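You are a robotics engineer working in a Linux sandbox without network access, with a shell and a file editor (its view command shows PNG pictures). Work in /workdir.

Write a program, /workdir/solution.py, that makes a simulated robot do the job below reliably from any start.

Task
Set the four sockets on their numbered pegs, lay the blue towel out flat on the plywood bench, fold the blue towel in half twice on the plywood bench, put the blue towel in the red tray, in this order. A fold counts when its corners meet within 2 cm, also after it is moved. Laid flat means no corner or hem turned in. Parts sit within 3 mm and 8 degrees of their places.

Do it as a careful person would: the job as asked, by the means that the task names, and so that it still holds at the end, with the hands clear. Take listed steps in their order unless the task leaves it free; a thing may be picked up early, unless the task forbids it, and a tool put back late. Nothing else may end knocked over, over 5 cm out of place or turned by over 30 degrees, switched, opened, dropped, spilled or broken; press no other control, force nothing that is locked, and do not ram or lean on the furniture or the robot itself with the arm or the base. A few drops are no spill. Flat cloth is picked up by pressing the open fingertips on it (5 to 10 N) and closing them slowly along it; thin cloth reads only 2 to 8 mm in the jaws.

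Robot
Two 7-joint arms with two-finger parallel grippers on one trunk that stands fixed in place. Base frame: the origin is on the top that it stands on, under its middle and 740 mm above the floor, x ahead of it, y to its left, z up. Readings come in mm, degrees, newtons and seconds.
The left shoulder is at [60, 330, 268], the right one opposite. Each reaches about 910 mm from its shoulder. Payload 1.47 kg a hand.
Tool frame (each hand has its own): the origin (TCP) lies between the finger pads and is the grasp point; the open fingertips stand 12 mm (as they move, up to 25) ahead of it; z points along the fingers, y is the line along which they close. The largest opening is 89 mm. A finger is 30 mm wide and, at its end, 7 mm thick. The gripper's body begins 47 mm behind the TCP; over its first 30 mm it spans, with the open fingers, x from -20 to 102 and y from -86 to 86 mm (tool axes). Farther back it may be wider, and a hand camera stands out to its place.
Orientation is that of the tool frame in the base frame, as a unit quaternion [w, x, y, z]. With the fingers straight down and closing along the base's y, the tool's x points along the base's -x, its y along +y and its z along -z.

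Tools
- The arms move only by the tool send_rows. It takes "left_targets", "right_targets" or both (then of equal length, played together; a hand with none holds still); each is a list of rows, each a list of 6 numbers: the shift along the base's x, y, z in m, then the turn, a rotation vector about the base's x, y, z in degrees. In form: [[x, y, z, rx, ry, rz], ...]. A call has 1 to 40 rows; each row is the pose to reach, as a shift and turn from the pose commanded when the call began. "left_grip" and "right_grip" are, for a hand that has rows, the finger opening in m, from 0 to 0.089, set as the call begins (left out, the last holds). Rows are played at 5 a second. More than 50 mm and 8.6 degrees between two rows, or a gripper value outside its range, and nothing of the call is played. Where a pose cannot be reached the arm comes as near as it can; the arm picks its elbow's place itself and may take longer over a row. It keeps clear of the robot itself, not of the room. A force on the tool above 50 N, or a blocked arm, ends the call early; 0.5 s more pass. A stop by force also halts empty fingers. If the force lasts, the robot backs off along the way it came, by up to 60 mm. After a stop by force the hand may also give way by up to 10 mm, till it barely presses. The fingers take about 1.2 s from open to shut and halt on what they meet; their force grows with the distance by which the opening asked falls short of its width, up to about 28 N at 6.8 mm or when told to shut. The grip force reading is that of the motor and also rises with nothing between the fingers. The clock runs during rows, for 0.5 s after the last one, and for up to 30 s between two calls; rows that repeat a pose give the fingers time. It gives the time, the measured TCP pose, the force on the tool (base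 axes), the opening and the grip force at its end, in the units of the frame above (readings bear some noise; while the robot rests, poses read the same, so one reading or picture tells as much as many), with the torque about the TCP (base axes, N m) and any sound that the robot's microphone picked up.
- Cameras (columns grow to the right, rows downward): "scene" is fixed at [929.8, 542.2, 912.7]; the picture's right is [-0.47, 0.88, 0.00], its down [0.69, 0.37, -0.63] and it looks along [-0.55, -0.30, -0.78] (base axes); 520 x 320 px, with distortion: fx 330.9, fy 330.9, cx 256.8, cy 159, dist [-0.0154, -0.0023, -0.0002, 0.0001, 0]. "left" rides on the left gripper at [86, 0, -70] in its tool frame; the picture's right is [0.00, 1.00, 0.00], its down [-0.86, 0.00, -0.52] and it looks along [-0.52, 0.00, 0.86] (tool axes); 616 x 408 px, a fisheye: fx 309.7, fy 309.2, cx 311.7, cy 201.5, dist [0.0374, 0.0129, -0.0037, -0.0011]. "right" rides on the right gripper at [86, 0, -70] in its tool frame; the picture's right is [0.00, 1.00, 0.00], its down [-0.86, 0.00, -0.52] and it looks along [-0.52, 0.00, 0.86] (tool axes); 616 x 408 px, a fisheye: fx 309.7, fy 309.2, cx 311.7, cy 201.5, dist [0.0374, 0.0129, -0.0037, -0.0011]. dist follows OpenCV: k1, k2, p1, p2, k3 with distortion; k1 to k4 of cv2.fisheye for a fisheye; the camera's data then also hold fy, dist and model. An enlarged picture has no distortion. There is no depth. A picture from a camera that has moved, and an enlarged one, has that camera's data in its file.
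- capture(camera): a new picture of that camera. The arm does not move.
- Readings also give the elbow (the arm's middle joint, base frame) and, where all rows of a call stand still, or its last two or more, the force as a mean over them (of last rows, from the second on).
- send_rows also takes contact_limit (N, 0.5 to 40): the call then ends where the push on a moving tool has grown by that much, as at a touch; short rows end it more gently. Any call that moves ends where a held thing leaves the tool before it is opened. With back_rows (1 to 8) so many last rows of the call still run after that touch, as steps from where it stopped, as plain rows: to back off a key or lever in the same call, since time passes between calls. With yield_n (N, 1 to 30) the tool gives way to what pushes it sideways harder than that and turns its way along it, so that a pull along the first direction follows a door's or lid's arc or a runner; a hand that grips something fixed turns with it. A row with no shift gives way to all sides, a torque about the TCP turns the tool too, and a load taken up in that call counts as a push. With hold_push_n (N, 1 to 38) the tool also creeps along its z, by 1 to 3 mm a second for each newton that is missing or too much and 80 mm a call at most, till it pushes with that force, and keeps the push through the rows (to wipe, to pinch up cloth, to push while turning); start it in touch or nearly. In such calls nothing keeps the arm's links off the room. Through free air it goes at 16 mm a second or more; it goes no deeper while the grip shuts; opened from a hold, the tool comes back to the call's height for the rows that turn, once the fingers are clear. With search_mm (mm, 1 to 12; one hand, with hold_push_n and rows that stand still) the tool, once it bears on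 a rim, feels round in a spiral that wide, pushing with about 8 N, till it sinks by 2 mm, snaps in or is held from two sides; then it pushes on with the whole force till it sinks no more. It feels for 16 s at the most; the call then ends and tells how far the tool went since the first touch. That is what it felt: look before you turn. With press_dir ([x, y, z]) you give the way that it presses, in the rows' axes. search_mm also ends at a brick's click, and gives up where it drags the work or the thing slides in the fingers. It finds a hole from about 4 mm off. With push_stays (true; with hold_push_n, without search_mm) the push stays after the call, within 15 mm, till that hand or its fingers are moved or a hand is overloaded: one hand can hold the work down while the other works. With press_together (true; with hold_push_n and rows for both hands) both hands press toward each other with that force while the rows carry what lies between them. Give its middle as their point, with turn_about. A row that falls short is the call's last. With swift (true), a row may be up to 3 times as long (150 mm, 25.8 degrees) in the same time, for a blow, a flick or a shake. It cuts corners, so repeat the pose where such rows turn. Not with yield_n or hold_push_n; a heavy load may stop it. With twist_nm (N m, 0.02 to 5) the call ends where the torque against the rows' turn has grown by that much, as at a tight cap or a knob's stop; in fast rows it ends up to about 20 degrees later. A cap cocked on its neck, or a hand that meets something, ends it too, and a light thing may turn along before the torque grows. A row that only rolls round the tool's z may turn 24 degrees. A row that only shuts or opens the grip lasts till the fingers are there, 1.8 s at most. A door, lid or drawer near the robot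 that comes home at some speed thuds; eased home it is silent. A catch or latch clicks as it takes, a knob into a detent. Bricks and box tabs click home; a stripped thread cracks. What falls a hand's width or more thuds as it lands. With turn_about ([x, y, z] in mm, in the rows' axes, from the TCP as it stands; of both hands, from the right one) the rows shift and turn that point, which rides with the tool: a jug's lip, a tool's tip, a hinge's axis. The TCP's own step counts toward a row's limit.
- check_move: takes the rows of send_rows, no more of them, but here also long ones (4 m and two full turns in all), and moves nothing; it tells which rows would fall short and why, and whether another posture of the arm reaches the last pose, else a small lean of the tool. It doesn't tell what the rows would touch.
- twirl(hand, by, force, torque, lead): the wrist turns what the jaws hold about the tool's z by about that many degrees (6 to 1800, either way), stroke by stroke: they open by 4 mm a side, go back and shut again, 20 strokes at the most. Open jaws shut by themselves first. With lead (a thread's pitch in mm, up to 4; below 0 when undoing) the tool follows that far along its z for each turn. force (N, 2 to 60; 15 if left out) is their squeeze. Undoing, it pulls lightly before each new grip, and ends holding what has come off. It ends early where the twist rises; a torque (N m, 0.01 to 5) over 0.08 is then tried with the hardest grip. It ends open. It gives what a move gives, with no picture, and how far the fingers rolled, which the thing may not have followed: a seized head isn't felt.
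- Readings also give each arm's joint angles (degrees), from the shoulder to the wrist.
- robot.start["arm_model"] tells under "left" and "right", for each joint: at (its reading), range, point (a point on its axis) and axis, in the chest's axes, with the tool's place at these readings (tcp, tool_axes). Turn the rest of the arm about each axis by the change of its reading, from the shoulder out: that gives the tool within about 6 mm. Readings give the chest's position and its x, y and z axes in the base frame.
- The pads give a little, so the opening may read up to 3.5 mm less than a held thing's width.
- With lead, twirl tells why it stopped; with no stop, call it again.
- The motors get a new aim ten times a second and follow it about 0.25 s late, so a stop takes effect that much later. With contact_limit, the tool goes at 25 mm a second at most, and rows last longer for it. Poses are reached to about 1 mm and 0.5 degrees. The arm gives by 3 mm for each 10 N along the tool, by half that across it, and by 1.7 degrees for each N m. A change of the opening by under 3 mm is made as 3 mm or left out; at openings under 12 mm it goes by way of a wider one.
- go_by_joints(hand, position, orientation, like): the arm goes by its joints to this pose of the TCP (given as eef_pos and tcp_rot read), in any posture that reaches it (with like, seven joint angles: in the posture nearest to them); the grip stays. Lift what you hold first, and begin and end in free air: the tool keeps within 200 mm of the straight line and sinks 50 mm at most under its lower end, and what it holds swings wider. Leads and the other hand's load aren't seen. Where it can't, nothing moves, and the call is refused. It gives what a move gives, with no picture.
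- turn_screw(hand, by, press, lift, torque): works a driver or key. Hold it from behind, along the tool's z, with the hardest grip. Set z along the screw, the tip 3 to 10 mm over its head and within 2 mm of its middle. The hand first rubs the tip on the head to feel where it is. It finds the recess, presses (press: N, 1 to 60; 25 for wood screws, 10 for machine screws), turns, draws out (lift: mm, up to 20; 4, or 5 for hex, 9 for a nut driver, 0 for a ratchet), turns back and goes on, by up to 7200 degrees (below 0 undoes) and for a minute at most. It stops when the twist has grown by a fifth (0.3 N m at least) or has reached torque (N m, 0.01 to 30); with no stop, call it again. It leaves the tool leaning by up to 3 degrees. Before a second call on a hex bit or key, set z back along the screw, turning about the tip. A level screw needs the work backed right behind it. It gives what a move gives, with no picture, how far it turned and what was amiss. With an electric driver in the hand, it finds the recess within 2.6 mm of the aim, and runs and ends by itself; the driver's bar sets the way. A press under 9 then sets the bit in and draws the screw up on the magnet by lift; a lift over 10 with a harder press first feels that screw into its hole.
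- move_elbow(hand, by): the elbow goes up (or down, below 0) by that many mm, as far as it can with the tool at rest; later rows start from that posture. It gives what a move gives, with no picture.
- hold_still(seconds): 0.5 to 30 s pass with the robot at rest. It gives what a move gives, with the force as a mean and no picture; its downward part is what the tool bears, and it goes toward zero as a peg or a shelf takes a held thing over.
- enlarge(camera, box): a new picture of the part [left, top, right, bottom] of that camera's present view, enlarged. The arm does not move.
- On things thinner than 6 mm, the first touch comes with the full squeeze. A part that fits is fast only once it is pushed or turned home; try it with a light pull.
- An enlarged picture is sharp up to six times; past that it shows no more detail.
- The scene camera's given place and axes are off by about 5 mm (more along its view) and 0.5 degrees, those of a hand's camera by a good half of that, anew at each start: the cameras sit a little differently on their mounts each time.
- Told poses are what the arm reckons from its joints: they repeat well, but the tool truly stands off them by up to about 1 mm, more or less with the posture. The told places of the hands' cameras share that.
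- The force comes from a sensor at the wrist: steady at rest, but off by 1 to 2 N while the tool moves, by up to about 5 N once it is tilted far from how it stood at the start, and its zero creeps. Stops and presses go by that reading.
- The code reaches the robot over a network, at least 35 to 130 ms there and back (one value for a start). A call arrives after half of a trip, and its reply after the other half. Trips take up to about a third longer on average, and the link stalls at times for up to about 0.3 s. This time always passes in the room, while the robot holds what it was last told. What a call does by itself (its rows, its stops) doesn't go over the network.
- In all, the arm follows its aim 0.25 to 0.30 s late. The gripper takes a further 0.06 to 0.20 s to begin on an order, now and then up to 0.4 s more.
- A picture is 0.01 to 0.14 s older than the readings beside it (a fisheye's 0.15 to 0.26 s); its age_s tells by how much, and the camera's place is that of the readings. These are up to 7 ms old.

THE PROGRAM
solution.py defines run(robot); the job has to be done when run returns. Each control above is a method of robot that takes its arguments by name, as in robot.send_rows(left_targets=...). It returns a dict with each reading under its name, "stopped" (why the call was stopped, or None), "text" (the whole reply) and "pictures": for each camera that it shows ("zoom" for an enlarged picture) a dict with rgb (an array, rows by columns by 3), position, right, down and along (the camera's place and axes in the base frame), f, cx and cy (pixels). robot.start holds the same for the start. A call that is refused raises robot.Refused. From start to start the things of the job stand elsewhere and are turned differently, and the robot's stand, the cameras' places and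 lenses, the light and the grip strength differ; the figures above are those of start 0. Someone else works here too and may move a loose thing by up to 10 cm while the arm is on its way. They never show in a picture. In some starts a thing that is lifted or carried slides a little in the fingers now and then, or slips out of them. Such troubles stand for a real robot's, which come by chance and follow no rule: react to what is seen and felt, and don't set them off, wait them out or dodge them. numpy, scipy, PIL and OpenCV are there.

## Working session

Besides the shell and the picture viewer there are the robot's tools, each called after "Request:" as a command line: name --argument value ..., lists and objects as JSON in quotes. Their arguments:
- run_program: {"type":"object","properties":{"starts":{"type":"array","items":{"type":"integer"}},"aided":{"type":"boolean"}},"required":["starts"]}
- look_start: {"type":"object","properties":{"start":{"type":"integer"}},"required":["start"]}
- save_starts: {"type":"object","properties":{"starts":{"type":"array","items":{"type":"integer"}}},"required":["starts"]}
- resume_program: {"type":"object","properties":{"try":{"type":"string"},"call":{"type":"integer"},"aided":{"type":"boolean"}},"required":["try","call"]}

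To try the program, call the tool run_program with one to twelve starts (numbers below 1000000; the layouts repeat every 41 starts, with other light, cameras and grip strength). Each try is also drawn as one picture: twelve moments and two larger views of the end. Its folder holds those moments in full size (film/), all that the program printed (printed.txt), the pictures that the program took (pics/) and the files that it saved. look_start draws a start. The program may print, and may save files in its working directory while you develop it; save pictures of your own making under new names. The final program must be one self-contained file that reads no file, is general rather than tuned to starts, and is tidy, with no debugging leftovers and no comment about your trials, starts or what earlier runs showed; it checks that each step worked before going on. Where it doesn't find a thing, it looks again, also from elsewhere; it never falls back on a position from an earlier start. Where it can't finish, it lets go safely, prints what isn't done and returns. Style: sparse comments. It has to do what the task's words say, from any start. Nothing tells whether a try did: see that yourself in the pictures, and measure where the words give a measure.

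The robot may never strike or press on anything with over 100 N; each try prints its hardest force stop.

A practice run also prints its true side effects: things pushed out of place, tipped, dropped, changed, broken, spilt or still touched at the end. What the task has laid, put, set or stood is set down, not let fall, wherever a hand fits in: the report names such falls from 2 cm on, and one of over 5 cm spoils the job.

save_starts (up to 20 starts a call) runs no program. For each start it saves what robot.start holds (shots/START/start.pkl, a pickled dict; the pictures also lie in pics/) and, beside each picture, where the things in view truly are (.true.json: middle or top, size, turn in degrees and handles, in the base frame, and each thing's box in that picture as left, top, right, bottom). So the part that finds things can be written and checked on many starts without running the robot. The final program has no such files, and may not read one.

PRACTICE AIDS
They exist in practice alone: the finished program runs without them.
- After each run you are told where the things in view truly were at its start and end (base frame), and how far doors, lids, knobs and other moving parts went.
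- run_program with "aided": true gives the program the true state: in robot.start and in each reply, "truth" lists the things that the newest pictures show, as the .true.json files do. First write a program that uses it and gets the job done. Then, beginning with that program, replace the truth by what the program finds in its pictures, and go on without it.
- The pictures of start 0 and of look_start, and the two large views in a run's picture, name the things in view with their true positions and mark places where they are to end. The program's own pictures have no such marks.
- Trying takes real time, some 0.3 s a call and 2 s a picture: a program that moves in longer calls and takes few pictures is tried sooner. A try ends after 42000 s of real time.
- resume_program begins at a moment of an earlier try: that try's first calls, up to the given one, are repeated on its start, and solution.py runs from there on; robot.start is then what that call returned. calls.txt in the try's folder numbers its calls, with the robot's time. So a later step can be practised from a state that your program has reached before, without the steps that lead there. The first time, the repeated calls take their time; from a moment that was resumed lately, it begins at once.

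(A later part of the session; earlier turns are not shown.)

```bash
cd /workdir && cat src/towel.py
```

```text
HOVER, LOW, HIGH = 150.0, 280.0, 860.0
HELD, LAYER = 1.25, 1.1
# Turning a half over: angle, share of the way, height. Kept low, so that the fold only rolls on and no slack is left.
TURN = ((35, 0.05, 35), (70, 0.15, 60), (105, 0.32, 75), (135, 0.52, 72), (160, 0.75, 50), (180, 1, 12))
PINCH, PLUCK, STROKE, PUSH = 36.0, 50.0, 55.0, 80.0
INSET, JUT, DIAGONAL = 14.0, 28.0, heading((SHORT, LONG))


def on_tips(xy, z, yaw, lean=(0.0, 0.0)):
    """The pose that has the shut fingertips at this place."""
    p = pose(xy, z, yaw, lean)
    p[:3] += swing(p[4:]).apply(24 * UP)
    return p


def on_lower_tip(xy, z, opening, yaw, lean):
    p = pose(xy, z, yaw, lean)
    rot = tool_rot(p)
    p[:3] += rot.apply([0, np.sign(rot.apply([0, 1, 0])[2]) * opening / 2, -fingertip(opening)])
    return p


def tips_of(p):
    return p[:3] - swing(p[4:]).apply(24 * UP)


def shifted(p, by):
    return p + np.r_[by, 0, 0, 0, 0]


def turned(v, angle):
    return toward(angle) @ [v, across(v)]


def beside(point, yaw, lean, back):
    """Camera down, the fingers toward this point from where yaw heads."""
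    return pose(point[:2] + back * toward(yaw), point[2], yaw, -lean * toward(yaw))


class Spot:
    """A place to take hold, the heading along which the jaws close there, and that in which the cloth runs off.

    From a closer view, update tells where the place has got to."""

    def __init__(self, xy, closing, inward=0.0, update=None, opening=PINCH, corner=False, stroke=0):
        self.xy, self.closing, self.inward = xy, closing, inward
        self.update, self.opening, self.corner, self.stroke = update, opening, corner, stroke
        self.caught = corner and update is None

    @classmethod
    def on_corner(cls, sheet, tip, inset=38, opening=PINCH, stroke=0):
        xy = tip.xy + inset * tip.inward
        return cls(xy, heading(tip.inward), heading(tip.inward), lambda seen: xy + sheet.slide(seen, xy), opening, True, stroke)

    @classmethod
    def mid_hem(cls, sheet, ends, opposite):
        inward = unit((opposite - ends).sum(0))
        xy = sheet.nearest(ends.mean(0)) + INSET * inward
        return cls(xy, heading(inward) + 90, heading(inward), lambda seen: xy + sheet.slide(seen, xy, *ends))

    @classmethod
    def anywhere(cls, xy, closing):
        def update(seen):
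            if seen.depth(xy) < 8:
                raise Trouble("the towel does not lie as expected")
            return xy

        return cls(xy, closing, closing, update, PLUCK)


class Bite:
    """A hold by the faces on what juts out over the bench's edge; the lower fingertip gets as near to its aim as it can."""

    def __init__(self, aim, edge, inward, opening, yaw, lean):
        self.opening, self.attitude = opening, (yaw, lean)
        low = 13 - opening * toward(np.linalg.norm(lean))[1]
        p = on_lower_tip(aim, low, opening, yaw, lean)
        points = p[:3] + tool_rot(p).apply(hand_points(opening))
        self.short = ((points[points[:, 2] < 6, :2] - edge) @ inward).max() + 4
        self.tip = aim - max(0, self.short + 3) * inward
        # The finger comes in close to the bench and rises outward, along the arc of the drooping cloth.
        arc = aim - self.short * inward - self.tip
        self.way = [on_lower_tip(self.tip - back * unit(lean) + share * arc, z, opening, yaw, lean) for back, share, z in (
            (60, 1, 70), (60, 1, low), (0, 1, low), (0, 1, 0.75 * low), (0, 0.3, 0.45 * low), (0, 0, 0.15 * low), (0, 0, 4))]

    def closed_to(self, opening):
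        return on_lower_tip(self.tip, 5, opening, *self.attitude)


class Packet:
    """The twice folded towel: its middle, and the ways along its hem and its side from where the four corners meet."""

    def __init__(self, middle, hem, side):
        self.middle, self.axes = middle, np.array([hem, side])
        self.corner = middle - [SHORT / 4, LONG / 4] @ self.axes
        self.sense = np.sign(across(hem) @ side)

    def way(self, slant):
        return toward(slant) @ self.axes

    def moved(self, middle, turn):
        return Packet(middle, *(turned(v, turn) for v in self.axes))

    def cover(self):
        return self.middle + Grid((0, 0), (SHORT / 4, LONG / 4), SHORT / 8).points()[..., :2] @ self.axes


class Landing:
    """Where the middle of a held line ends, its heading and its way of travel.

    The descent tells how far back and how high it goes till then; beyond is the room that the hands need after it."""

    def __init__(self, end, angle, n, descent, beyond=0):
        self.end, self.angle, self.n, self.descent, self.beyond = end, angle, n, descent, beyond

    def stations(self, span):
        return [(self.end - back * self.n, self.angle, span, z) for back, z in self.descent]


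class Overhang(Landing):
    """The doubled towel, drawn in over the bench's edge so that no corner hooks under, till one pair of corners juts out.

    There a hand can take both layers by their faces. The other, the keeper, still holds that end of the fold."""

    def __init__(self, edge, inward, skew, keeper):
        n, hang = toward(heading(inward) - skew), LONG / 2 - 12
        self.edge, self.inward, self.skew, self.sense = edge, inward, skew, np.sign(skew)
        self.keeper, self.out = keeper, -self.sense * across(n)
        self.near = edge - (41 + abs(skew) / 6) * inward
        self.far = self.near - SHORT * self.out
        start, angle = hang + 115, 90 + wrap(heading(self.out) + (-90 if keeper == "left" else 90))
        super().__init__((self.near + self.far) / 2 + (hang - 3) * n, angle, n,
                         [(start, hang + 22), (start, hang - 65), (160, 95), (65, 70), (0, 8)])
        self.holds = [self.end + s * (SHORT / 2 - INSET) * self.out for s in (1, -1)]

    def stations(self, span):
        """It sets out less askew, so that all corners hang beyond the edge."""
        stations, turn = super().stations(span), 1.2 * (self.skew - 20 * self.sense)
        shift = span / 2 * (self.out - toward(heading(self.out) + turn))
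        return [(middle + shift, angle + turn, span, z) for middle, angle, _, z in stations[:2]] + stations[2:]

    def keeping(self, yaw, tilt):
        """The keeper's way when this half is turned over."""
        a, b = self.holds[0], self.holds[1]
        return [on_tips(a + share * (b - a), z, yaw - self.sense * angle, -tilt * toward(angle)[1] * self.n) for angle, share, z in TURN]

    def taking(self, arms):
        """For each way of the other hand: cost, bite and way over."""
        for lean, slant, camera in itertools.product((58, 45), (10, -10, 30), (0, 180)):
            yaw = arms.easy_yaw(other(self.keeper), self.near, heading(self.n) + camera)
            attitudes = [(yaw + self.sense * (angle - 90) * (1 - slant / 90),
                          lean * turned(self.n, self.sense * slant * toward(angle)[1])) for angle, *_ in ((0,), *TURN)]
            bite = Bite(self.near + 19 * self.n - 15 * self.out, self.edge, self.inward, 88, *attitudes[0])
            if bite.short < 4:
                way = [(self.holds[1] - self.holds[0]) @ self.n, (self.far + self.near - 2 * bite.tip) @ self.out + 8]
                over = [on_tips(bite.tip + share * np.dot(way, [self.n, self.out]), max(z, 19), *attitude)
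                        for (_, share, z), attitude in zip(TURN, attitudes[1:])]
                yield (58 - lean) / 8 + abs(slant - 10) / 15 + max(0, bite.short + 10) / 2, bite, over


class ClothHands:
    """Pinching, hanging and laying, with the choice of where."""

    def __init__(self, worker):
        self.worker, self.arms, self.eyes, self.bench = worker, worker.arms, worker.eyes, worker.bench
        self.holding = {}
        self.spoilt = []

    def map_room(self, tray):
        def inside(mask):
            return (ndimage.distance_transform_edt(mask) - ndimage.distance_transform_edt(~mask)) * bench.grid.step

        bench = self.bench
        xy = bench.grid.points()[..., :2]
        bench.relief = np.maximum(WALL_TOP * ndimage.binary_dilation(bench.wall), RIM_TOP * (abs(tray.gap(xy) + 2) < 9))
        free = ~bench.wall & (tray.gap(xy) > 0) & (bench.rail.gap(xy) > 0) & (np.linalg.norm(xy, axis=2) > 55)
        for hand in HANDS:
            free &= np.linalg.norm(xy - self.arms.shoulder[hand][:2], axis=2) > 68
        self.room, self.clear, self.void = inside(free & bench.top), inside(free), inside(free & ~bench.top)
        cells = xy[::4, ::4][self.room[::4, ::4] > 10]
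        self.cells = cells[self.awkward("left", cells) + self.awkward("right", cells) < 40]
        self.centre = self.cells[np.argmin(self.cramped(self.cells, 250) / 20 + self.awkward_pair(
            self.cells + [0, 230], self.cells - [0, 230]))]
        self.spot = self.cells[np.argmin(self.cramped(self.cells, 220) + (((self.cells - [300, 0]) / 14) ** 2).sum(1))]

    def cramped(self, xy, margin):
        return (np.maximum(0, margin - self.bench.lookup(self.room, xy)) / 10) ** 2

    def hemmed_in(self, xy, margin):
        """As cramped, but beyond the bench's edge there is room."""
        return (np.maximum(0, margin - self.bench.lookup(self.clear, xy)) / 10) ** 2

    def awkward(self, hand, xy):
        """A quick guess at the strain of working at these places."""
        own, apart = (np.linalg.norm(xy - self.arms.shoulder[h][:2], axis=-1) for h in (hand, other(hand)))
        return ((np.maximum(0, 300 - own) / 45) ** 2 + (np.maximum(0, own - 540) / 55) ** 2
                + (np.maximum(0, 300 - apart) / 30) ** 2 + (np.maximum(0, 130 - xy[..., 0]) / 30) ** 2)

    def awkward_pair(self, a, b):
        sine = (a - b)[..., 1] / np.linalg.norm(a - b, axis=-1)
        return np.minimum(self.awkward("left", a) + self.awkward("right", b) + 2 * (1 - sine) ** 4,
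                          self.awkward("left", b) + self.awkward("right", a) + 2 * (1 + sine) ** 4)

    def aloft(self, hand, xy, z, yaw, tilt=(0.0, 0.0)):
        """The fingertips at this place, leaning no more than the arm's length demands."""
        out = self.arms.outward(hand, xy)
        sense = 1 if self.arms.stretch(hand, on_tips(xy, z, yaw)) > 400 else -1
        for lean in range(0, 64, 3):
            p = on_tips(xy, max(z, 7 + lean / 4), yaw, sense * lean * out + tilt)
            if min(190, 125 + z) < self.arms.stretch(hand, p) < 610:
                break
        return p

    def toil(self, hand, p, opening=PINCH):
        """The strain of a pose; without bound where the hand would touch something other than the bench."""
        points = p[:3] + tool_rot(p).apply(hand_points(opening))
        height = self.bench.height(points[:, :2], margin=6, cloth=0)
        return math.inf if ((height > 0) & (points[:, 2] < height + 5)).any() else self.arms.strain(hand, p)

    def worst(self, hand, poses):
        return max(self.toil(hand, p) for p in poses)

    def pinches(self, hand, spot):
        """Cost and pose of each way for this hand to take hold there, or to stroke outward from there."""
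        options = []
        for turn, pitch in itertools.product((0, -180, 180), (0, -12, -24, 12, 24)):
            yaw = self.arms.easy_yaw(hand, spot.xy, spot.closing + 90, 180) + turn
            p = on_tips(spot.xy + np.sign(pitch) * 8 * toward(yaw), abs(pitch) / 4, yaw, pitch * toward(yaw))
            cost = max(self.toil(hand, shifted(p, -out * toward(spot.inward)), spot.opening) for out in {0, spot.stroke})
            cost += abs(pitch) / (4 if spot.opening > PLUCK else 15) + 5 * sum(dist(p, old) < 14 for old in self.spoilt)
            options.append((cost, p))
        return cheapest(options)

    def singles(self, hands, spot, cost=0.0):
        return [(cost + more, {hand: (p, spot)}) for hand in hands for more, p in self.pinches(hand, spot)]

    def pairings(self, left, right):
        crossing = 2 * (1 - unit(left.xy - right.xy)[1]) ** 4
        for (cost, p), (more, q) in itertools.product(self.pinches("left", left), self.pinches("right", right)):
            gap = min(hand_gap(p, q), hand_gap(on_tips(left.xy, 0, p[3]), on_tips(right.xy, 0, q[3])))
            if gap > 16 and crossing < 8.5:
                yield cost + more + crossing + (max(0, 45 - gap) / 16) ** 2, {"left": (p, left), "right": (q, right)}

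    def pairs(self, a, b):
        return [*self.pairings(a, b), *self.pairings(b, a)]

    def hover(self, p):
        return raised(p, HOVER - p[2])

    def approach(self, grips):
        """Brings the hands, one after the other, over their pinches if the way down is open."""
        arms = self.arms
        for order in itertools.permutations(grips):
            ways = {hand: [arms.aim[hand]] for hand in grips}
            for hand in order:
                for p in arms.way(hand, self.hover(grips[hand][0]), TRAVEL):
                    for h in grips:
                        ways[h].append(p if h == hand else ways[h][-1])
            if arms.possible({h: ways[h] + [grips[h][0]] for h in grips}):
                for hand in order:
                    p, spot = grips[hand]
                    arms.move(hand, *arms.way(hand, self.hover(p), TRAVEL), grip=spot.opening)
                return True
        return False

    def reach(self, options):
        """Approaches the cheapest option that works; each is a cost and, hand by hand, a pose and its spot."""
        for (_, grips), afresh in itertools.product(cheapest(options, 12), (False, True)):
            for hand in HANDS:
                if hand not in self.holding and (afresh or hand not in grips or self.arms.astray(hand)):
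                    self.worker.park(hand)
            if self.approach(grips):
                return grips
        raise Trouble("the towel is out of reach")

    def glance(self, hand):
        return Sheet(self.bench, [self.eyes.look(hand)], self.arms.aim[hand], half=300, step=1.0)

    def corrected(self, grips):
        return {hand: shifted(p, spot.update(self.glance(hand)) - spot.xy) for hand, (p, spot) in grips.items()}

    def take(self, options):
        """Both hands look before either touches, and they close together, so that neither pulls the other's place away."""
        grips = self.reach(options)
        self.spoilt += [p for p, _ in grips.values()]
        poses = self.corrected(grips)
        self.arms.follow({hand: [self.hover(p), raised(p, 30)] for hand, p in poses.items()})
        for hand, (_, spot) in grips.items():
            self.holding[hand] = spot
            if spot.opening == PLUCK and self.pluck(hand, poses[hand]):
                del poses[hand]
        self.pinch(poses)
        if min(map(self.arms.width, grips)) < HELD:
            raise Trouble("the pinch is empty")
        del self.spoilt[-len(grips):]
        return grips

    def touch(self, hand, p):
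        halt = self.arms.attempt({hand: [raised(p, -5)]}, contact_limit=4)
        if not halt or "reach" in halt:
            raise Trouble("the fingers met nothing")

    def pluck(self, hand, p):
        """Takes a fold that stands up. Tells whether there was one."""
        self.arms.move(hand, raised(p, 22))
< truncated lines 306-394 >
...       return (arms.force("right") - arms.force("left"))[:2] @ toward(angle) / 2

        slack = tension()
        for _ in range(4):
            if not arms.attempt(taut, contact_limit=2.2) or tension() > slack + 1.3:
                break
        self.check_hold()
        return self.line()[2]

    def check_hold(self):
        if min(self.arms.width(hand) for hand in self.holding) < 1:
            raise Trouble("the towel slipped")

    def descent(self, hang, drag, last, dipping):
        """How far short of its end and how high the held edge goes while a hanging sheet is laid."""
        start = hang + drag + 45
        if dipping:
            return [(start, hang + 22), (start, hang - 70), (170, 115), (65, 70), (0, last)]
        taut = [(hang * u ** 2 + drag * (0.6 * u ** 3 + 0.4 * u), hang * u) for u in (0.85, 0.65, 0.45, 0.25)]
        return [(start, hang + 22), *taut, (0, last)]

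    def lay_places(self, shape, full_drag, sides, onward, last=7, beyond=0):
        """Where to lay a hanging sheet, best drawn in over the bench's edge; shape is its outline along and behind the held line."""
        cover = np.linspace(np.linspace(shape[0], shape[1], 5), np.linspace(shape[3], shape[2], 5), 6).reshape(-1, 2)
        hang, span = cover[:, 1].max(), self.line()[2]
        for angle, side, drag in itertools.product(range(0, 181, 10), sides, (full_drag, 5)):
            e = toward(angle)
            n = side * across(e)

            def place(s, t):
                return self.cells + s * e - t * n

            cost = np.max([self.cramped(place(s, t), 40) + 3 * self.hemmed_in(place(s, t), 25)
                           + self.hemmed_in(place(s, t + drag), 10) / 3 for s, t in cover], 0)
            cost[cost > 70] = math.inf
            for hand in HANDS:
                end, start = (place(self.worker.side(hand) * span / 2, back) for back in (0, hang + drag + 45))
                close = np.maximum(0, 200 - np.linalg.norm(end - self.arms.shoulder[hand][:2], axis=1))
                cost += self.awkward(hand, end) + (close / 7) ** 2 + 0.15 * self.awkward(hand, start)
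            dipping = np.min([self.bench.lookup(self.void, place(s, hang + drag + 45)) for s, _ in shape], 0) > 35
            cost += 2 * (1 - e[1]) ** 4 + onward(place) + (full_drag - drag) / 20 - 5 * dipping
            for _ in range(2):
                best = int(np.argmin(cost))
                yield cost[best], Landing(self.cells[best], angle, n, self.descent(hang, drag, last, dipping[best]), beyond)
                cost = cost + 99 * (np.linalg.norm(self.cells - self.cells[best], axis=1) < 35)

    def lay(self, places):
        """Draws what hangs between the hands down on the bench, at the cheapest of these landings that works."""
        arms, turns = self.arms, self.turns()
        middle, angle, span = self.line()
        options = []
        for cost, place in cheapest(places, 50):
            down = place.stations(span - 3)
            over = [(middle + s * (down[0][0] - middle), angle + s * (down[0][1] - angle), *down[0][2:]) for s in (0.25, 0.5, 0.75, 1)]
            over, down = self.abreast(over, turns), self.abreast(down, turns)
            cost += sum(self.worst(hand, way + [shifted(way[-1], place.beyond * place.n)]) for hand, way in down.items())
            options.append((cost + abs(place.angle - angle) / 60, place, over, down))
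        for _, place, over, down in cheapest(options):
            if arms.possible({hand: [*over[hand], shifted(way[0], -20 * place.n), *way] for hand, way in down.items()}):
                arms.follow(over, speed=140)
                arms.wait(0.5)
                self.check_hold()
                arms.follow(down, speed=110)
                return place
        raise Trouble("there is no room for the towel")

    def release(self, hands, aside=(0, 0)):
        hands = list(hands)
        for hand in hands:
            del self.holding[hand]
        self.arms.grip(hands, 30)
        self.arms.attempt({hand: [raised(shifted(self.arms.aim[hand], aside), z) for z in (3, 100)] for hand in hands})

    def unpinch(self, n):
        """Lands the two held corners tip outward, draws them taut and opens the pinches while pressing."""
        arms, line = self.arms, toward(self.line()[1])

        def moved(*steps):
            return {hand: [raised(shifted(arms.aim[hand], out * self.worker.side(hand) * line + on * n), up)
                           for out, on, up in steps] for hand in HANDS}

        arms.follow(moved((-10, -3, -13), (-17, -5, -21), (-3, 13, -21)), speed=60)
        for hand in HANDS:
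            arms.attempt({hand: [raised(arms.aim[hand], -12)]}, contact_limit=4)
        self.holding = {}
        arms.send(moved(*[(0, 0, -2.4)] * 4), {hand: 40 for hand in HANDS})
        arms.attempt(moved((14, 14, 0)), speed=60)
        arms.attempt(moved((0, 0, 100)))

    def bite(self, hand, bite, layers):
        """The lower finger stays in place while the jaws shut."""
        arms = self.arms
        arms.move(hand, *bite.way[:2], grip=bite.opening)
        if not arms.attempt({hand: bite.way[2:]}, contact_limit=6):
            for opening in np.arange(0, bite.opening, 22)[::-1]:
                arms.send({hand: [bite.closed_to(opening)]}, {hand: opening})
        if not LAYER * (layers - 0.6) < arms.width(hand) < 20:
            arms.grip(hand, 40)
            arms.attempt({hand: [shifted(arms.aim[hand], -60 * unit(bite.attitude[1])), bite.way[0]]})
            raise Trouble("the corners were missed")
        self.holding[hand] = Spot(bite.tip, 0)

    def slip_out(self, hand):
        """Lets go of a bite and draws the fingers off it."""
        arms, p = self.arms, self.arms.aim[hand]
        del self.holding[hand]
        p = on_lower_tip(tips_of(p), max(20, tips_of(p)[2]), 12, p[3], p[4:])
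        arms.send({hand: [p]}, {hand: 12})
        arms.move(hand, raised(shifted(p, -50 * unit(p[4:])), 12), speed=60)
        arms.withdraw(hand, HOVER)

    def turn_over(self, place):
        """Takes the jutting corners from below and above, and with both hands turns their half over onto the other."""
        arms, keeper, hand = self.arms, place.keeper, other(place.keeper)
        options = cheapest((cost + self.worst(hand, bite.way + over), bite, over) for cost, bite, over in place.taking(arms))
        for (_, bite, over), tilt in itertools.product(options, (35, 15, 0)):
            keeping = place.keeping(arms.aim[keeper][3], tilt)
            if arms.possible({hand: bite.way + over, keeper: [arms.aim[keeper]] * len(bite.way) + keeping}):
                break
        else:
            raise Trouble("the corners are out of reach")
        self.bite(hand, bite, 2)
        arms.follow({hand: over, keeper: keeping}, speed=100)
        self.check_hold()
        self.release([keeper])  # First, since the side between the hands is taut and springs toward the one that holds.
        self.slip_out(hand)

    def carryings(self, hand, packet, bite, tray):
        """Cost, goal, way up and way down for each way to hang the packet by its corners and draw it down into the tray."""
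        arms, (yaw, lean), hold = self.arms, bite.attitude, packet.axes @ (bite.tip - packet.corner)
        slant, hang = heading(packet.axes @ lean), dist(hold, (SHORT / 2, LONG / 2))

        def stance(packet, back, z, yaw, lean):
            """The higher the hand, the more nearly plumb is the packet's diagonal."""
            share, askew = np.clip((z - 30) / (hang - 30), 0, 1), DIAGONAL - slant
            xy = packet.corner + hold @ packet.axes + back * packet.way(DIAGONAL)
            return self.aloft(hand, xy, z, yaw + share * packet.sense * askew,
                              (1 - share) * lean * packet.way(slant) + share * askew * packet.way(DIAGONAL - 90))

        up = [stance(packet, share * hang, z, yaw, np.linalg.norm(lean)) for share, z in ((0.05, 85), (0.3, 185), (0.8, hang + 60))]
        # Drawn in over the rim, the lowest corner cannot turn under.
        descent = (hang + 80, hang + 60), (hang + 80, hang), (hang + 55, hang - 65), (hang - 50, hang - 95), (70, 80), (0, 28)
        for side, sense, lean in itertools.product((toward(tray.yaw), -toward(tray.yaw)), (1, -1), (50, 38)):
            axes = sense * across(side), side
            goal = Packet(tray.middle + 16 * toward(slant) @ axes, *axes)
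            last = arms.easy_yaw(hand, tray.middle, heading(packet.axes @ toward(yaw) @ axes))
            down = [stance(goal, back, z, last, lean) for back, z in descent]
            cost = self.worst(hand, [down[0], down[-1]]) / 2 + min(30, self.worst(hand, down)) / 5 + abs(last - yaw) / 60
            # It hangs hollow toward its underside, and lands true only with that side up.
            yield cost + dist(down[-1][4:], 50 * goal.way(slant)) / 3 + 100 * (goal.sense == packet.sense), goal, up, down

    def way_round(self, hand, goal):
        """The hand's lean turns with it."""
        p = self.arms.aim[hand]
        a, b, turn = tips_of(p), tips_of(goal), goal[3] - p[3]
        return [on_tips(a + s * (b - a), b[2], p[3] + s * turn, turned((1 - s) * p[4:] + s * turned(goal[4:], -turn), s * turn))
                for s in np.linspace(0, 1, 7)[1:]]

    def dangle(self, hand, z=HIGH, turn=0):
        """Lets the towel hang from level fingers, high over the open bench."""
        way = turn - 80 * self.worker.side(hand)
        return on_tips(self.spot, z, way, 95 * toward(way))

    def find_tail(self, hand, tip):
        """Goes round the hanging towel's lower end, camera down. Gives nothing if that is out of view."""
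        arms, views = self.arms, []
        yaws = self.worker.side(hand) * np.array([97, 67, 37]) - np.clip(tip[1], -40, 40) / 5
        for yaw in yaws[::1 if abs(arms.aim[hand][3]) > 55 else -1]:
            arms.attempt({hand: [beside(tip - 28 * UP, yaw, 60, 160)]}, grips={hand: OPEN})
            sights = low_points(self.eyes.look(hand), tip[:2])
            if sights:
                views.append(sights)
                tail = Tail(views, tip)
                tip = np.clip(tail.tip, at(self.spot - 130, LOW), at(self.spot + 130, LOW + 170))
            elif not views:
                break
        return tail if len(views) > 1 and dist(tail.tip, tip) < 1 else None

    def close_on(self, hand, tail, opening):
        """Comes up from below, the pads as nearly along the corner's plane as may be. Tells whether it holds."""
        arms, options = self.arms, []
        for yaw in self.worker.side(hand) * np.arange(20, 101, 5):
            way = [beside(tail.hold - 45 * UP, yaw, 85, 130), beside(tail.hold - 45 * UP, yaw, 108, 60), beside(tail.hold, yaw, 108, 5)]
            askew = abs(wrap(yaw - tail.plane, 180))
            if askew < 33 and dist(beside(tail.hold, yaw, 0, 377)[:2], arms.shoulder[hand][:2]) > 250:
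                options.append((askew ** 2 + (abs(yaw) - 55) ** 2 / 5, way))
        for _, way in cheapest(options):
            if arms.possible({hand: way}):
                arms.move(hand, *way[:2], grip=opening)
                arms.move(hand, way[2], speed=90)
                arms.grip(hand, 0)
                if arms.width(hand) > HELD:
                    self.holding[hand] = Spot(tail.hold, 0, corner=True)
                    return True
                arms.move(hand, way[0], grip=OPEN)
                break
        return False

    def catch(self, hand, opening):
        """Hangs the towel up and takes its lowest corner flat between the other hand's pads, which leaves no crease."""
        arms, free = self.arms, other(hand)
        heights = iter((HIGH, 760, 660, HIGH) if self.holding[hand].corner else (670, 590, 760, 510, HIGH))
        z, turns, tip = next(heights), [0], at(self.spot, LOW + 50)
        if arms.astray(free) or dist(arms.aim[free][:2], self.spot) < 150 or arms.aim[free][2] < 280:
            self.worker.park(free)
        if arms.aim[hand][2] < 200:
            arms.move(hand, arms.here(hand, z=200))
        for _ in range(9):
            if len(turns) > 1 or dist(arms.aim[hand], self.dangle(hand, z, turns[0])) > 1:
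                arms.move(hand, *(self.dangle(hand, z, turn) for turn in turns), speed=200)
                arms.wait(1)
            self.check_hold()
            tail, turn = self.find_tail(free, tip), turns[-1]
            if not tail:
                z, turns, tip = next(heights, None), [turn], at(self.spot, LOW + 50)
                arms.attempt({free: [beside(tip, 60 * self.worker.side(free), 60, 220)]})
                if z is None:
                    break
            elif tail.doubt < 3.5 and self.close_on(free, tail, opening):
                return
            else:
                askew = 55 * self.worker.side(free) - tail.plane
                more = min((t - turn for t in range(-45, 46, 5) if abs(t - turn) > 18), key=lambda t: abs(wrap(askew - t, 180)))
                turns = np.linspace(turn, turn + more, 5)
                tip = at(self.spot, 0) + Rotation.from_euler("z", more, degrees=True).apply(tail.tip - at(self.spot, 0))
        self.let_go()
        raise Trouble("no corner was caught")

    def level(self, upper):
        """Brings both holds side by side, fingers down, by turning the line between them. Tells how long that was."""
        arms, lower, side = self.arms, other(upper), self.worker.side(upper)
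        length = dist(arms.aim[upper][:3], arms.aim[lower][:3])
        radius = max(85, 0.4 * length)
        half = radius * toward(90 * side)
        arms.follow({upper: [pose(self.spot + 0.8 * half, 340 + radius, 0, 45 * toward(-50 * side)), pose(self.spot + half, 340, 90 * side)],
                     lower: [beside(at(self.spot - 0.7 * half, 340), -75 * side, 55, 0), pose(self.spot - half, 340, -90 * side)]}, speed=200)
        self.check_hold()
        return length

    def keep_one(self):
        """After a mishap: lets go with all but one hand that is worth going on with, and names it."""
        arms = self.arms
        aloft = [hand for hand, spot in self.holding.items() if arms.width(hand) > 1 and (arms.pos(hand)[2] > 90 or spot.caught)]
        for hand in [hand for hand in self.holding if hand not in aloft[:1]]:
            self.release([hand])
        return aloft[0] if aloft else None

    def let_go(self):
        """Puts down whatever is still held, in the open."""
        arms, hand = self.arms, self.keep_one()
        if hand and arms.pos(hand)[2] > 90:
            self.worker.park(other(hand))
            way = unit(self.centre - arms.shoulder[other(hand)][:2])
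            down = [self.aloft(hand, self.centre + t * way, z, arms.azimuth(hand, self.centre)) for t, z in ((-60, 520), (70, 35))]
            if arms.attempt({hand: down}, speed=200):
                arms.unwind(hand, down[0], PLAIN)
                arms.attempt({hand: down}, speed=200)
        if hand:
            self.release([hand])
        for hand in HANDS:
            arms.withdraw(hand, HOVER)
```

```bash
cd /workdir && cat src/folder.py
```

```text
PATIENCE = 1200  # Seconds after which the towel is not gathered anew.


class TowelFolder:
    def __init__(self, worker):
        self.worker, self.arms, self.eyes, self.bench = worker, worker.arms, worker.eyes, worker.bench
        self.hands = ClothHands(worker)
        self.fold_places, self.loose, self.led = [], None, np.zeros(2)
        self.tries = self.spreads = self.smoothings = self.lifts = self.stretched = 0
        self.stroked = []

    def do_all(self):
        self.begin()
        hand, mishaps = None, 0
        for _ in range(60):
            try:
                if hand:
                    self.gather(hand)
                if self.advance(self.look()):
                    return
                hand, mishaps = None, 0
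            except Trouble as trouble:
                print(f"Setback at {self.arms.now['t']:.0f} s: {trouble}.")
                hand, mishaps = self.hands.keep_one(), mishaps + 1
                if not hand or not self.hands.holding[hand].corner or mishaps % 3 == 0:
                    hand = self.hands.let_go()
                if mishaps > 8 or self.late() or self.lifts and not self.fold_places:
                    break
        self.hands.let_go()
        raise Trouble("the towel is not " + ("in the tray" if self.loose is not None else "folded" if self.lifts else "laid flat"))

    def late(self):
        return self.arms.now["t"] > PATIENCE

    def advance(self, sheet):
        """Checks how the towel lies and takes the next step; a spoilt fold is undone. Tells whether all is done."""
        if self.loose is not None and self.well_folded(sheet):
            if self.tray.gap(sheet.line).max() < 0:
                return True
            self.stow(sheet)
            return False
        self.loose, tips = None, sheet.ends()
        # Once lifted, the towel gives again along the diagonal by which it hung; so the other one is made the longer.
        shear = dist(tips[0].xy, tips[2].xy) - dist(tips[1].xy, tips[3].xy) + 14 * self.stretched
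        if self.lifts > 1 or sheet.faults().max() > min(0.96 + 0.04 * self.tries, 1.45) + 0.3 * bool(self.smoothings):
            self.tries += 1
            self.open_out(sheet)
        elif abs(shear) > 10 + 2 * self.smoothings ** 2:
            self.smooth(sheet, shear)
        else:
            self.lifts += 1
            self.fold(sheet)
        return False

    def open_out(self, sheet):
        """A ridge at a corner is stroked flat. What is turned under would be creased by that, and has to hang out."""
        hands, tips, faults = self.hands, sheet.ends(), sheet.faults()
        worst = tips[faults.argmax()]
        was_held = (worst.xy - sheet.middle) @ self.led > 0
        # By the nearer hem the towel is drawn in over the bench's edge, which irons it.
        hems = sorted((tips[:2], tips[2:]), key=lambda ends: (was_held and worst in ends, ends[0].xy[0] + ends[1].xy[0]))
        holds = self.hem_holds(sheet, *hems[0]) or self.hem_holds(sheet, *hems[1])
        if (self.lifts < 2 and faults.max() < 3 and all(dist(worst.xy, xy) > 80 for xy in self.stroked)
                and (was_held or sheet.streak(worst.xy) > 0.045 or self.spreads > 2)):
            self.flatten(sheet, worst)
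        elif holds and self.spreads < 3:
            self.spread(sheet, holds)
        else:
            self.gather(*hands.take(self.first_holds(sheet)))

    def flatten(self, sheet, tip):
        self.stroked.append(tip.xy)
        self.hands.stroke(self.hands.singles(HANDS, Spot.on_corner(sheet, tip, 41, STROKE, 24)), 8)

    def smooth(self, sheet, shear):
        """Strokes two opposite corners apart, or else one of them."""
        hands = self.hands
        self.smoothings += 1
        spots = [Spot.on_corner(sheet, tip, 46, PINCH, 30) for tip in sheet.ends()[int(shear > 0)::2]]
        singles = [option for spot in spots for option in hands.singles(HANDS, spot, 100)]
        hands.stroke(cheapest(hands.pairs(*spots), 9) + singles, min(14, (abs(shear) - 8) / 3.6))

    def hem_holds(self, sheet, a, b):
        if max(a.flaw, b.flaw) < 20 and -34 < dist(a.xy, b.xy) - LONG < 10 and sheet.area > 0.6 * LONG * SHORT:
            return self.hands.pairs(Spot.on_corner(sheet, a), Spot.on_corner(sheet, b))
        return []

    def well_folded(self, sheet):
        misfit = sheet.misfit(LONG / 2, SHORT / 2)
        if self.bench.lookup(self.bench.top, sheet.line).mean() < 0.85:
            return misfit < 26  # It droops over the bench's edge.
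        return misfit < 11 and sheet.streak(max(sheet.corners(), key=self.loose.dot)) < 0.07

    def begin(self):
        bench, pictures = self.bench, self.worker.survey(VIEWS)
        bench.draw(pictures)
        if not bench.tray.any():
            raise Trouble("the tray was not found")
        self.tray = Tray(pictures, bench.grid.xy(np.argwhere(bench.tray).mean(0)[::-1]))
        self.hands.map_room(self.tray)
        cells = np.argwhere(bench.cloth)[:, ::-1]
        self.near = bench.grid.xy(cells.mean(0)) if len(cells) else self.hands.centre
        self.axis = toward(90)
        self.plan_folds()

    def overhead(self, xy, z):
        arms, free, options = self.arms, [hand for hand in HANDS if hand not in self.hands.holding], []
        for hand, yaw, pitch in itertools.product(free, range(-180, 180, 15), (16, 30, 44)):
            back = 63 + (pitch - 16) * (z + 70) / 55
            p = pitched(xy - back * toward(yaw), z, arms.easy_yaw(hand, xy, yaw), pitch)
            cost = arms.strain(hand, p) + 6 * (toward(yaw) @ self.axis) ** 2 + dist(arms.aim[hand][:2], xy) / 400
            options.append((cost + (pitch - 16) / 3, hand, p))
        for afresh in (False, True):
            for _, hand, p in cheapest(options, 10):
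                if other(hand) in free:
                    self.worker.park(other(hand))
                if afresh or arms.astray(hand):
                    self.worker.park(hand)
                way = [arms.here(hand, z=max(arms.aim[hand][2], TRAVEL)), p]
                if arms.possible({hand: way}):
                    arms.move(hand, *way, grip=OPEN)
                    return self.eyes.look(hand)
        raise Trouble("there is no view of the towel")

    def look(self):
        pictures, xy = [], self.near
        for _ in range(4):
            pictures.append(self.overhead(xy, 400 if self.loose is None else 270))
            sheet = Sheet(self.bench, pictures, self.near)
            self.near, self.axis = sheet.middle, sheet.axis
            if not len(sheet.hidden):
                break
            xy = (sheet.middle + sheet.hidden[len(sheet.hidden) // 2]) / 2
        return sheet

    def lay(self, shape, drag, sides, onward, **ending):
        place = self.hands.lay(self.hands.lay_places(shape, drag, sides, onward, **ending))
        self.near, self.axis = place.end - np.mean([t for _, t in shape]) * place.n, toward(place.angle)
        for hand in HANDS:
            self.arms.lift_elbow(hand)
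        return place.n

    def first_holds(self, sheet):
        """Well inside the outline, since a pinch at a tucked edge would crease it for good."""
        hands, middle = self.hands, sheet.line.mean(0)
        radius = np.clip(250 * (sheet.area / LONG / SHORT - 0.3), 0, 130)
        places = [(max(0, 45 - sheet.depth(xy)) / 2 + abs(dist(xy, middle) - radius) / 10
                   + min(hands.awkward(hand, xy) for hand in HANDS) / 4 + hands.cramped(xy, 60), xy)
                  for xy in Grid(middle, 160, 16).points()[..., :2].reshape(-1, 2) if sheet.depth(xy) > 12]
        for (cost, xy), turn in itertools.product(cheapest(places, 12), (0, 45, -45, 90)):
            yield from hands.singles(HANDS, Spot.anywhere(xy, heading(sheet.axis) + turn), cost + abs(turn) / 90)

    def hold_diagonal(self, hand):
        """From one hold to two opposite corners. Names the hand that caught the second, which is never wound up."""
        hands, opening = self.hands, OPEN
        for _ in range(4):
            hands.catch(hand, opening)
            length = hands.level(hand)
            if hands.holding[hand].corner:
                if length > 465:
                    self.arms.follow(hands.abreast([(hands.spot, 90, length + 3, 316)], hands.turns()))
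                    return other(hand)
                opening = 44  # The towel hangs doubled; narrow jaws take one corner of a pair.
            hands.release([hand])
            hand = other(hand)
        hands.let_go()
        raise Trouble("no two corners were found")

    def gather(self, hand):
        """Lays the towel down doubled along a diagonal, and opens it by the long hem of the upper half."""
        hands, shunned = self.hands, toward(0)
        self.loose, self.spreads = None, 0

        def onward(place):
            """Drawn toward the robot, the wanted half more often ends on top. A way that failed is less liked."""
            return hands.awkward(other(hand), place(-110 * self.worker.side(hand), 110)) + (place(0, 0) - place(0, 3)) @ shunned

        for flaw in (10, 14, 18, 18, 22, 22):
            if self.late():
                break
            hand = self.hold_diagonal(hand)
            half = hands.line()[2] / 2 + 25
            n = self.lay([(half, -15), (120, 220), (-120, 220), (-half, -15)], 50, (1, -1), onward)
            hem = self.take_peak(other(hand), n, flaw)
            if hem:
                self.stretched = -np.sign(across(hem.along) @ hem.inside)
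                return self.lay_open(hem.inside, 440)
            shunned = shunned + 1.5 * n + toward(0)
        raise Trouble("no corner lies open")

    def take_peak(self, hand, n, flaw):
        """This hand lets go and takes the far end of the other's long hem, if that lies open."""
        hands, middle = self.hands, self.hands.line()[0]
        kept = tips_of(self.arms.aim[other(hand)])[:2]
        hands.release([hand])
        guess = middle + 110 * unit(middle - kept) - 150 * n
        picture = self.overhead(guess + 30 * n, 260)
        sheet = Sheet(self.bench, [picture], guess, half=300, step=1.0)
        hems = [hem for hem in sheet.hems(flaw, 48) if 320 < dist(hem.tip.xy, kept) < 470
                and (middle - hem.tip.xy) @ n > 70 and hem.tip.inward @ n > 0.4]
        hem = max(hems, key=lambda hem: hem.along @ unit(kept - middle), default=None)
        if hem is None or sheet.covered(hem, picture):
            return None
        hands.take(hands.singles([hand], Spot.on_corner(sheet, hem.tip)))
        return hem

    def spread(self, sheet, holds):
        """Lays the towel out anew from the two ends of a long hem."""
        hands = self.hands
        self.spreads += 1
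        hands.take(holds)
        self.lay_open(sheet.middle - hands.line()[0], max(hands.line()[2] + 9, LONG - 52))

    def lay_open(self, inside, longest):
        """The held hem leads, so that it is not turned over."""
        hands = self.hands
        side = -np.sign(across(toward(hands.line()[1])) @ inside)
        hands.hoist(310, longest)

        def onward(place):
            return hands.awkward_pair(place(0, -40), place(0, 230)) + hands.awkward_pair(place(190, 215), place(-190, 215)) / 4

        self.led = self.lay([(225, -60), (225, 262), (-225, 262), (-225, -60)], 70, [side], onward, last=26, beyond=35)
        self.stroked, self.smoothings, self.lifts = [], 0, 0
        hands.unpinch(self.led)

    def overhangs(self, ends, inward, step):
        """Cost and landing for the places along this side of the bench where both folds can be made."""
        arms, hands, edges = self.arms, self.hands, np.linspace(*ends, int(dist(*ends) / step))
        for edge, skew, keeper in itertools.product(edges, (20, -20, 25, -25, 33, -33, 45, -45), HANDS):
            place, hand = Overhang(edge, inward, skew, keeper), other(keeper)
            if abs(place.angle - 90) > 115 or arms.radius(hand, place.near) > 720:
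                continue
            hems = np.linspace(place.near, place.far, 7)
            cost = hands.hemmed_in(np.linspace(hems - 90 * place.n, hems + LONG / 2 * place.n, 7), 45).max()
            if cost < 18:
                cost += abs(skew) / 10 + (max(0, abs(place.angle - 90) - 60) / 20) ** 2
                for h, xy in zip((keeper, keeper, hand), place.holds + place.holds[1:]):
                    cost += hands.toil(h, hands.aloft(h, xy, 8, arms.easy_yaw(h, xy, place.angle, 180)))
                middle, angle, span, z = place.stations(SHORT - 2 * INSET)[0]
                if cost < math.inf and max(arms.radius(h, middle + self.worker.side(h) * span / 2 * toward(angle)) for h in HANDS) < 880:
                    yield cost + min((more + hands.worst(hand, [bite.way[1], over[2], over[-1]])
                                      for more, bite, over in place.taking(arms)), default=math.inf), place

    def find_edge(self, edge, inward):
        """A close view of the bench's edge corrects this point on it."""
        picture = self.overhead(edge + 70 * inward, 300)
        line = at(edge, 0) + np.outer(np.arange(-120, 121, 4), at(across(inward), 0))
        points = line + np.arange(-30, 31)[:, None, None] * at(inward, 0)
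        wood = picture.sample(points, woody(picture).astype(np.float32)).mean(1)
        return edge + (ndimage.gaussian_filter1d(wood, 2, order=1).argmax() - 30) * inward

    def sides(self):
        """The ends of each side of the bench, and its inward direction."""
        corners = self.bench.corners
        return [(ends, unit(corners.mean(0) - ends.mean(0))) for ends in np.stack([corners, np.roll(corners, -1, 0)], 1)]

    def plan_folds(self):
        for step in (30, 8):
            for _, place in cheapest((option for side in self.sides() for option in self.overhangs(*side, step)), 1):
                ends = self.find_edge(place.edge, place.inward) + np.outer((-60, 60), across(place.inward))
                self.fold_places = cheapest(self.overhangs(ends, place.inward, 8), 50)
            if self.fold_places:
                return

    def twist(self, place, turns):
        """The cost to the last joints of folding there, if the hands are turned so against the line between them."""
        keeper, yaws = place.keeper, {hand: place.angle + turns[hand] for hand in HANDS}
        return sum((abs(yaw - self.arms.azimuth(hand, xy)) / 100) ** 6 for hand, yaw, xy in (
            (keeper, yaws[keeper], place.holds[0]), (keeper, yaws[keeper] - 180 * place.sense, place.holds[1]),
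            (other(keeper), yaws[other(keeper)], place.holds[1])))

    def fold(self, sheet):
        """Lifts the towel by the line across its middle, lays the two halves down together and folds that across."""
        @functools.cache
        def onward(*turns):
            return min((cost + self.twist(place, dict(zip(HANDS, turns))) for cost, place in self.fold_places), default=math.inf)

        if not self.fold_places:
            raise Trouble("no edge of the bench is within reach to fold at")
        hands, options = self.hands, []
        for sides in itertools.permutations(sheet.corners().reshape(2, 2, 2)):
            left, right = Spot.mid_hem(sheet, *sides), Spot.mid_hem(sheet, *sides[::-1])
            options += [(cost + onward(*(round(p[3] - 90 - wrap(right.inward - 90)) for p, _ in grips.values())), grips)
                        for cost, grips in hands.pairings(left, right)]
        hands.take(options)
        hands.hoist(LONG / 2 + 23, SHORT - 2 * INSET + 10)
        place = hands.lay((cost + self.twist(place, hands.turns()), place) for cost, place in self.fold_places)
        place.holds = [tips_of(self.arms.aim[hand])[:2] for hand in (place.keeper, other(place.keeper))]
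        self.near, self.axis = (place.end + place.far) / 2, place.out
        hands.release([other(place.keeper)], -40 * place.out)
        self.find_pairs(place)
        hands.turn_over(place)
        self.axis, self.loose = place.n, unit(place.far - place.end)

    def find_pairs(self, place):
        """Where the doubled towel's corners really are; the jutting ones droop."""
        picture = self.overhead(place.near - 80 * place.out + 30 * place.n, 260)
        near, far = (max(Sheet(self.bench, [picture], self.near, z, 330, 1.0).line, key=lambda xy: xy @ (way - place.n))
                     for z, way in ((-20, place.out), (2, -place.out)))
        near = near + np.clip((place.near - near) @ place.inward, -35, 35) * place.inward
        if dist(near, place.near) > 25 or dist(far, place.far) > 25:
            raise Trouble("the first fold does not lie true")
        place.near, place.far = (place.near + near) / 2, (place.far + far) / 2

    def find_tray(self):
        tray = Tray([self.overhead(self.tray.middle, 380)], self.tray.middle)
        if tray.sure and max(dist(tray.middle, self.tray.middle), 2 * abs(wrap(tray.yaw - self.tray.yaw, 180))) > 10:
            self.tray = tray
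            self.hands.map_room(tray)

    def bites(self, packet, edge, inward):
        """Cost, hand and bite for each way to take the corners of a packet that juts out here."""
        arms, hands = self.arms, self.hands
        run = min(packet.axes, key=lambda way: abs(way @ inward))
        for hand, slant, lean, camera in itertools.product(HANDS, (13, 20, 35), (62, 50), (90, -90)):
            cost = hands.awkward(hand, self.tray.middle)
            if cost < 20 and arms.radius(hand, edge) < 720:
                fingers = toward(slant) @ [run, inward]
                bite = Bite(packet.corner + (42 - slant / 3) * run + (JUT - 19) * inward, edge, inward, 80,
                            arms.easy_yaw(hand, edge, heading(fingers) + camera), lean * fingers)
                if bite.short < 9:
                    yield cost + hands.worst(hand, bite.way[1:3]) + (62 - lean) / 4 + max(0, bite.short) / 2, hand, bite

    def brinks(self, packet):
        """Cost, place on the bench's edge, middle and turn for the ways to slide the packet out over it."""
        place = self.fold_places[0][1]
        for way, along in itertools.product(packet.axes, range(-600, 601, 25)):
            edge, turn = place.edge + along * across(place.inward), wrap(heading(place.inward) - heading(way))
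            middle = edge - JUT * place.inward + turned(packet.middle - packet.corner, turn)
            stages = [packet.moved(packet.middle + s * (middle - packet.middle), s * turn) for s in np.linspace(0.1, 1, 10)]
            cost = self.hands.hemmed_in(np.array([stage.cover() for stage in stages]), 40).max() + self.hands.cramped(middle, 30)
            if cost < 10:
                cost += min((more for more, *_ in self.bites(stages[-1], edge, place.inward)), default=math.inf)
                yield cost + abs(turn) / 40 + dist(middle, packet.middle) / 300, edge, middle, turn

    def stow(self, sheet):
        """Slides the packet till it juts out over the bench's edge; from there it is carried by all its four corners."""
        hands, inward = self.hands, self.fold_places[0][1].inward
        frame = sheet.frame(LONG / 2, SHORT / 2)
        k = np.argmax(frame @ self.loose)
        packet = Packet(frame.mean(0), unit(frame[3 - k] - frame[k]), unit(frame[k ^ 1] - frame[k]))
        near = sheet.line[np.linalg.norm(sheet.line - packet.corner, axis=1) < 45]
        packet = packet.moved(packet.middle + ((near - packet.corner) @ packet.axes.T).min(0) @ packet.axes, 0)
        self.find_tray()
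        for _, edge, middle, turn in cheapest(self.brinks(packet), 1):
            brink = self.find_edge(edge, inward)
            goal = packet.moved(middle + brink - edge, turn)
            spot = Spot(packet.middle, heading(packet.axes[1]), 0, lambda seen: packet.middle + sheet.slide(seen, *frame), PUSH)
            hands.slide(spot, goal.middle, turn)
            self.expect(goal)
            return self.carry(goal, brink, inward)
        raise Trouble("there is no room to take the towel up")

    def expect(self, packet):
        self.near, self.axis, self.loose = packet.middle, packet.axes[1], -packet.way(DIAGONAL)

    def carry(self, packet, edge, inward):
        arms, hands, options = self.arms, self.hands, []
        for cost, hand, bite in cheapest(self.bites(packet, edge, inward), 8):
            ways = cheapest(hands.carryings(hand, packet, bite, self.tray))
            options += [(cost + more / 3, hand, bite, up, ways) for more, _, up, _ in ways[:1]]
        for (_, hand, bite, up, ways), afresh in itertools.product(cheapest(options), (False, True)):
            self.worker.park(other(hand))
            if afresh or arms.astray(hand):
                self.worker.park(hand)
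            if arms.possible({hand: bite.way + up}):
                hands.bite(hand, bite, 4)
                arms.move(hand, *up, speed=150)
                return self.put_in(hand, ways)
        raise Trouble("the corners are out of reach")

    def put_in(self, hand, ways):
        arms, hands = self.arms, self.hands
        for _, goal, _, down in ways:
            arms.lift_elbow(hand)
            over = hands.way_round(hand, down[0])
            if arms.possible({hand: over + down}) and not arms.attempt({hand: over}, speed=150) and arms.possible({hand: down}):
                hands.check_hold()
                self.expect(goal)
                arms.move(hand, *down, speed=110)
                return hands.slip_out(hand)
        raise Trouble("the tray is out of reach")
```

```bash
cd /workdir && sed -n 300,400p src/towel.py
```

```text
        if not halt or "reach" in halt:
            raise Trouble("the fingers met nothing")

    def pluck(self, hand, p):
        """Takes a fold that stands up. Tells whether there was one."""
        self.arms.move(hand, raised(p, 22))
        self.arms.grip(hand, 0)
        return self.arms.width(hand) > HELD

    def pinch(self, poses):
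        """Where layers may lie on each other, a light press takes only the top one."""
        arms, layered = self.arms, any(self.holding[hand].opening == PLUCK for hand in poses)
        for opening, press in zip((PINCH, PINCH + 8), (3, 7) if layered else (7, 10)):
            if not poses:
                break
            for hand, p in poses.items():
                arms.move(hand, raised(p, 16), grip=opening)
                self.touch(hand, p)
            for width, rows in ((opening, 3), (6, 2)):
                arms.grip(list(poses), width, rows=rows, hold_push_n=press, press_dir=[0, 0, -1])
            # Under the full press the jaws may leave out their last step with its squeeze.
            arms.send({hand: [raised(arms.aim[hand], 1.8)] for hand in poses}, {hand: 0 for hand in poses})
            poses = {hand: p for hand, p in poses.items() if arms.width(hand) < HELD}

    def stroke(self, options, pull):
        """At one corner or two, the inner finger pins the cloth while the outer one wipes over the tip. Then both pull outward."""
        def outward(by, deeper):
            return {hand: [shifted(arms.aim[hand], -by * toward(spot.inward)) - np.r_[swing(p[4:]).apply(deeper * UP), 0, 0, 0]]
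                    for hand, (p, spot) in grips.items()}

        arms, grips = self.arms, self.reach(options)
        opening, = {spot.opening for _, spot in grips.values()}
        poses = {hand: raised(p, fingertip(opening) - 24) for hand, p in self.corrected(grips).items()}
        arms.follow({hand: [raised(p, 18)] for hand, p in poses.items()})
        for hand, p in poses.items():
            self.touch(hand, p)
        arms.send(outward(0, 1.8))
        for wider in (8, 8, 7, 7):
            opening += wider
            arms.send(outward(wider / 2, fingertip(opening - wider) - fingertip(opening)), dict.fromkeys(grips, opening))
        arms.attempt(outward(pull, 0), speed=25)
        arms.attempt(outward(0, -70))

    def slide(self, spot, goal, turn):
        """Presses the open fingertips on the packet, whose layers then move as one."""
        def way(p):
            return [pose(turned(p[:2] - spot.xy, s * turn) + spot.xy + s * (goal - spot.xy), p[2], p[3] + s * turn,
                         turned(p[4:], s * turn)) for s in (0.25, 0.5, 0.75, 1)]

        arms = self.arms
        (hand, (p, _)), = self.reach((cost + self.worst(hand, way(p)), {hand: (p, spot)})
                                     for hand in HANDS for cost, p in self.pinches(hand, spot)).items()
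        by = spot.update(self.glance(hand)) - spot.xy
        p, spot.xy = raised(shifted(p, by), fingertip(PUSH) - 24), spot.xy + by
        arms.move(hand, raised(p, 22))
        self.touch(hand, p)
        arms.attempt({hand: way(arms.aim[hand])}, speed=70, hold_push_n=4, press_dir=[0, 0, -1])
        arms.withdraw(hand, 80)

    def line(self):
        """Middle, heading and length of the line from the right fingertips to the left."""
        a, b = (tips_of(self.arms.aim[hand])[:2] for hand in HANDS)
        return (a + b) / 2, 90 + wrap(heading(a - b) - 90), dist(a, b)

    def abreast(self, stations, turns):
        """Way points of both hands; a station is a line's middle, heading, length and height."""
        return {hand: [self.aloft(hand, middle + self.worker.side(hand) * span / 2 * toward(angle), z, angle + turns[hand])
                       for middle, angle, span, z in stations] for hand in HANDS}

    def turns(self):
        return {hand: self.arms.aim[hand][3] - self.line()[1] for hand in HANDS}

    def hoist(self, z, longest):
        """Lifts what both hands hold and pulls it taut."""
        arms, turns = self.arms, self.turns()
        middle, angle, span = self.line()
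        for share in (0, 0.3, 0.6, 1):
            stations = [(middle + share * u ** 2 * (self.centre - middle), angle, span - 4, u * z) for u in (1 / 3, 2 / 3, 1)]
            taut = self.abreast([(stations[-1][0], angle, longest, z)], turns)
            ways = self.abreast(stations, turns)
            if arms.possible({hand: ways[hand] + taut[hand] for hand in HANDS}):
                break
        else:
            raise Trouble("the towel cannot be lifted there")
        arms.follow(ways, speed=130)
        for hand in HANDS:
            arms.lift_elbow(hand)
        self.tauten(longest)

    def tauten(self, longest):
        arms, (middle, angle, _) = self.arms, self.line()
        taut = self.abreast([(middle, angle, longest, tips_of(arms.aim["left"])[2])], self.turns())

        def tension():
            return (arms.force("right") - arms.force("left"))[:2] @ toward(angle) / 2

        slack = tension()
        for _ in range(4):
            if not arms.attempt(taut, contact_limit=2.2) or tension() > slack + 1.3:
                break
        self.check_hold()
```

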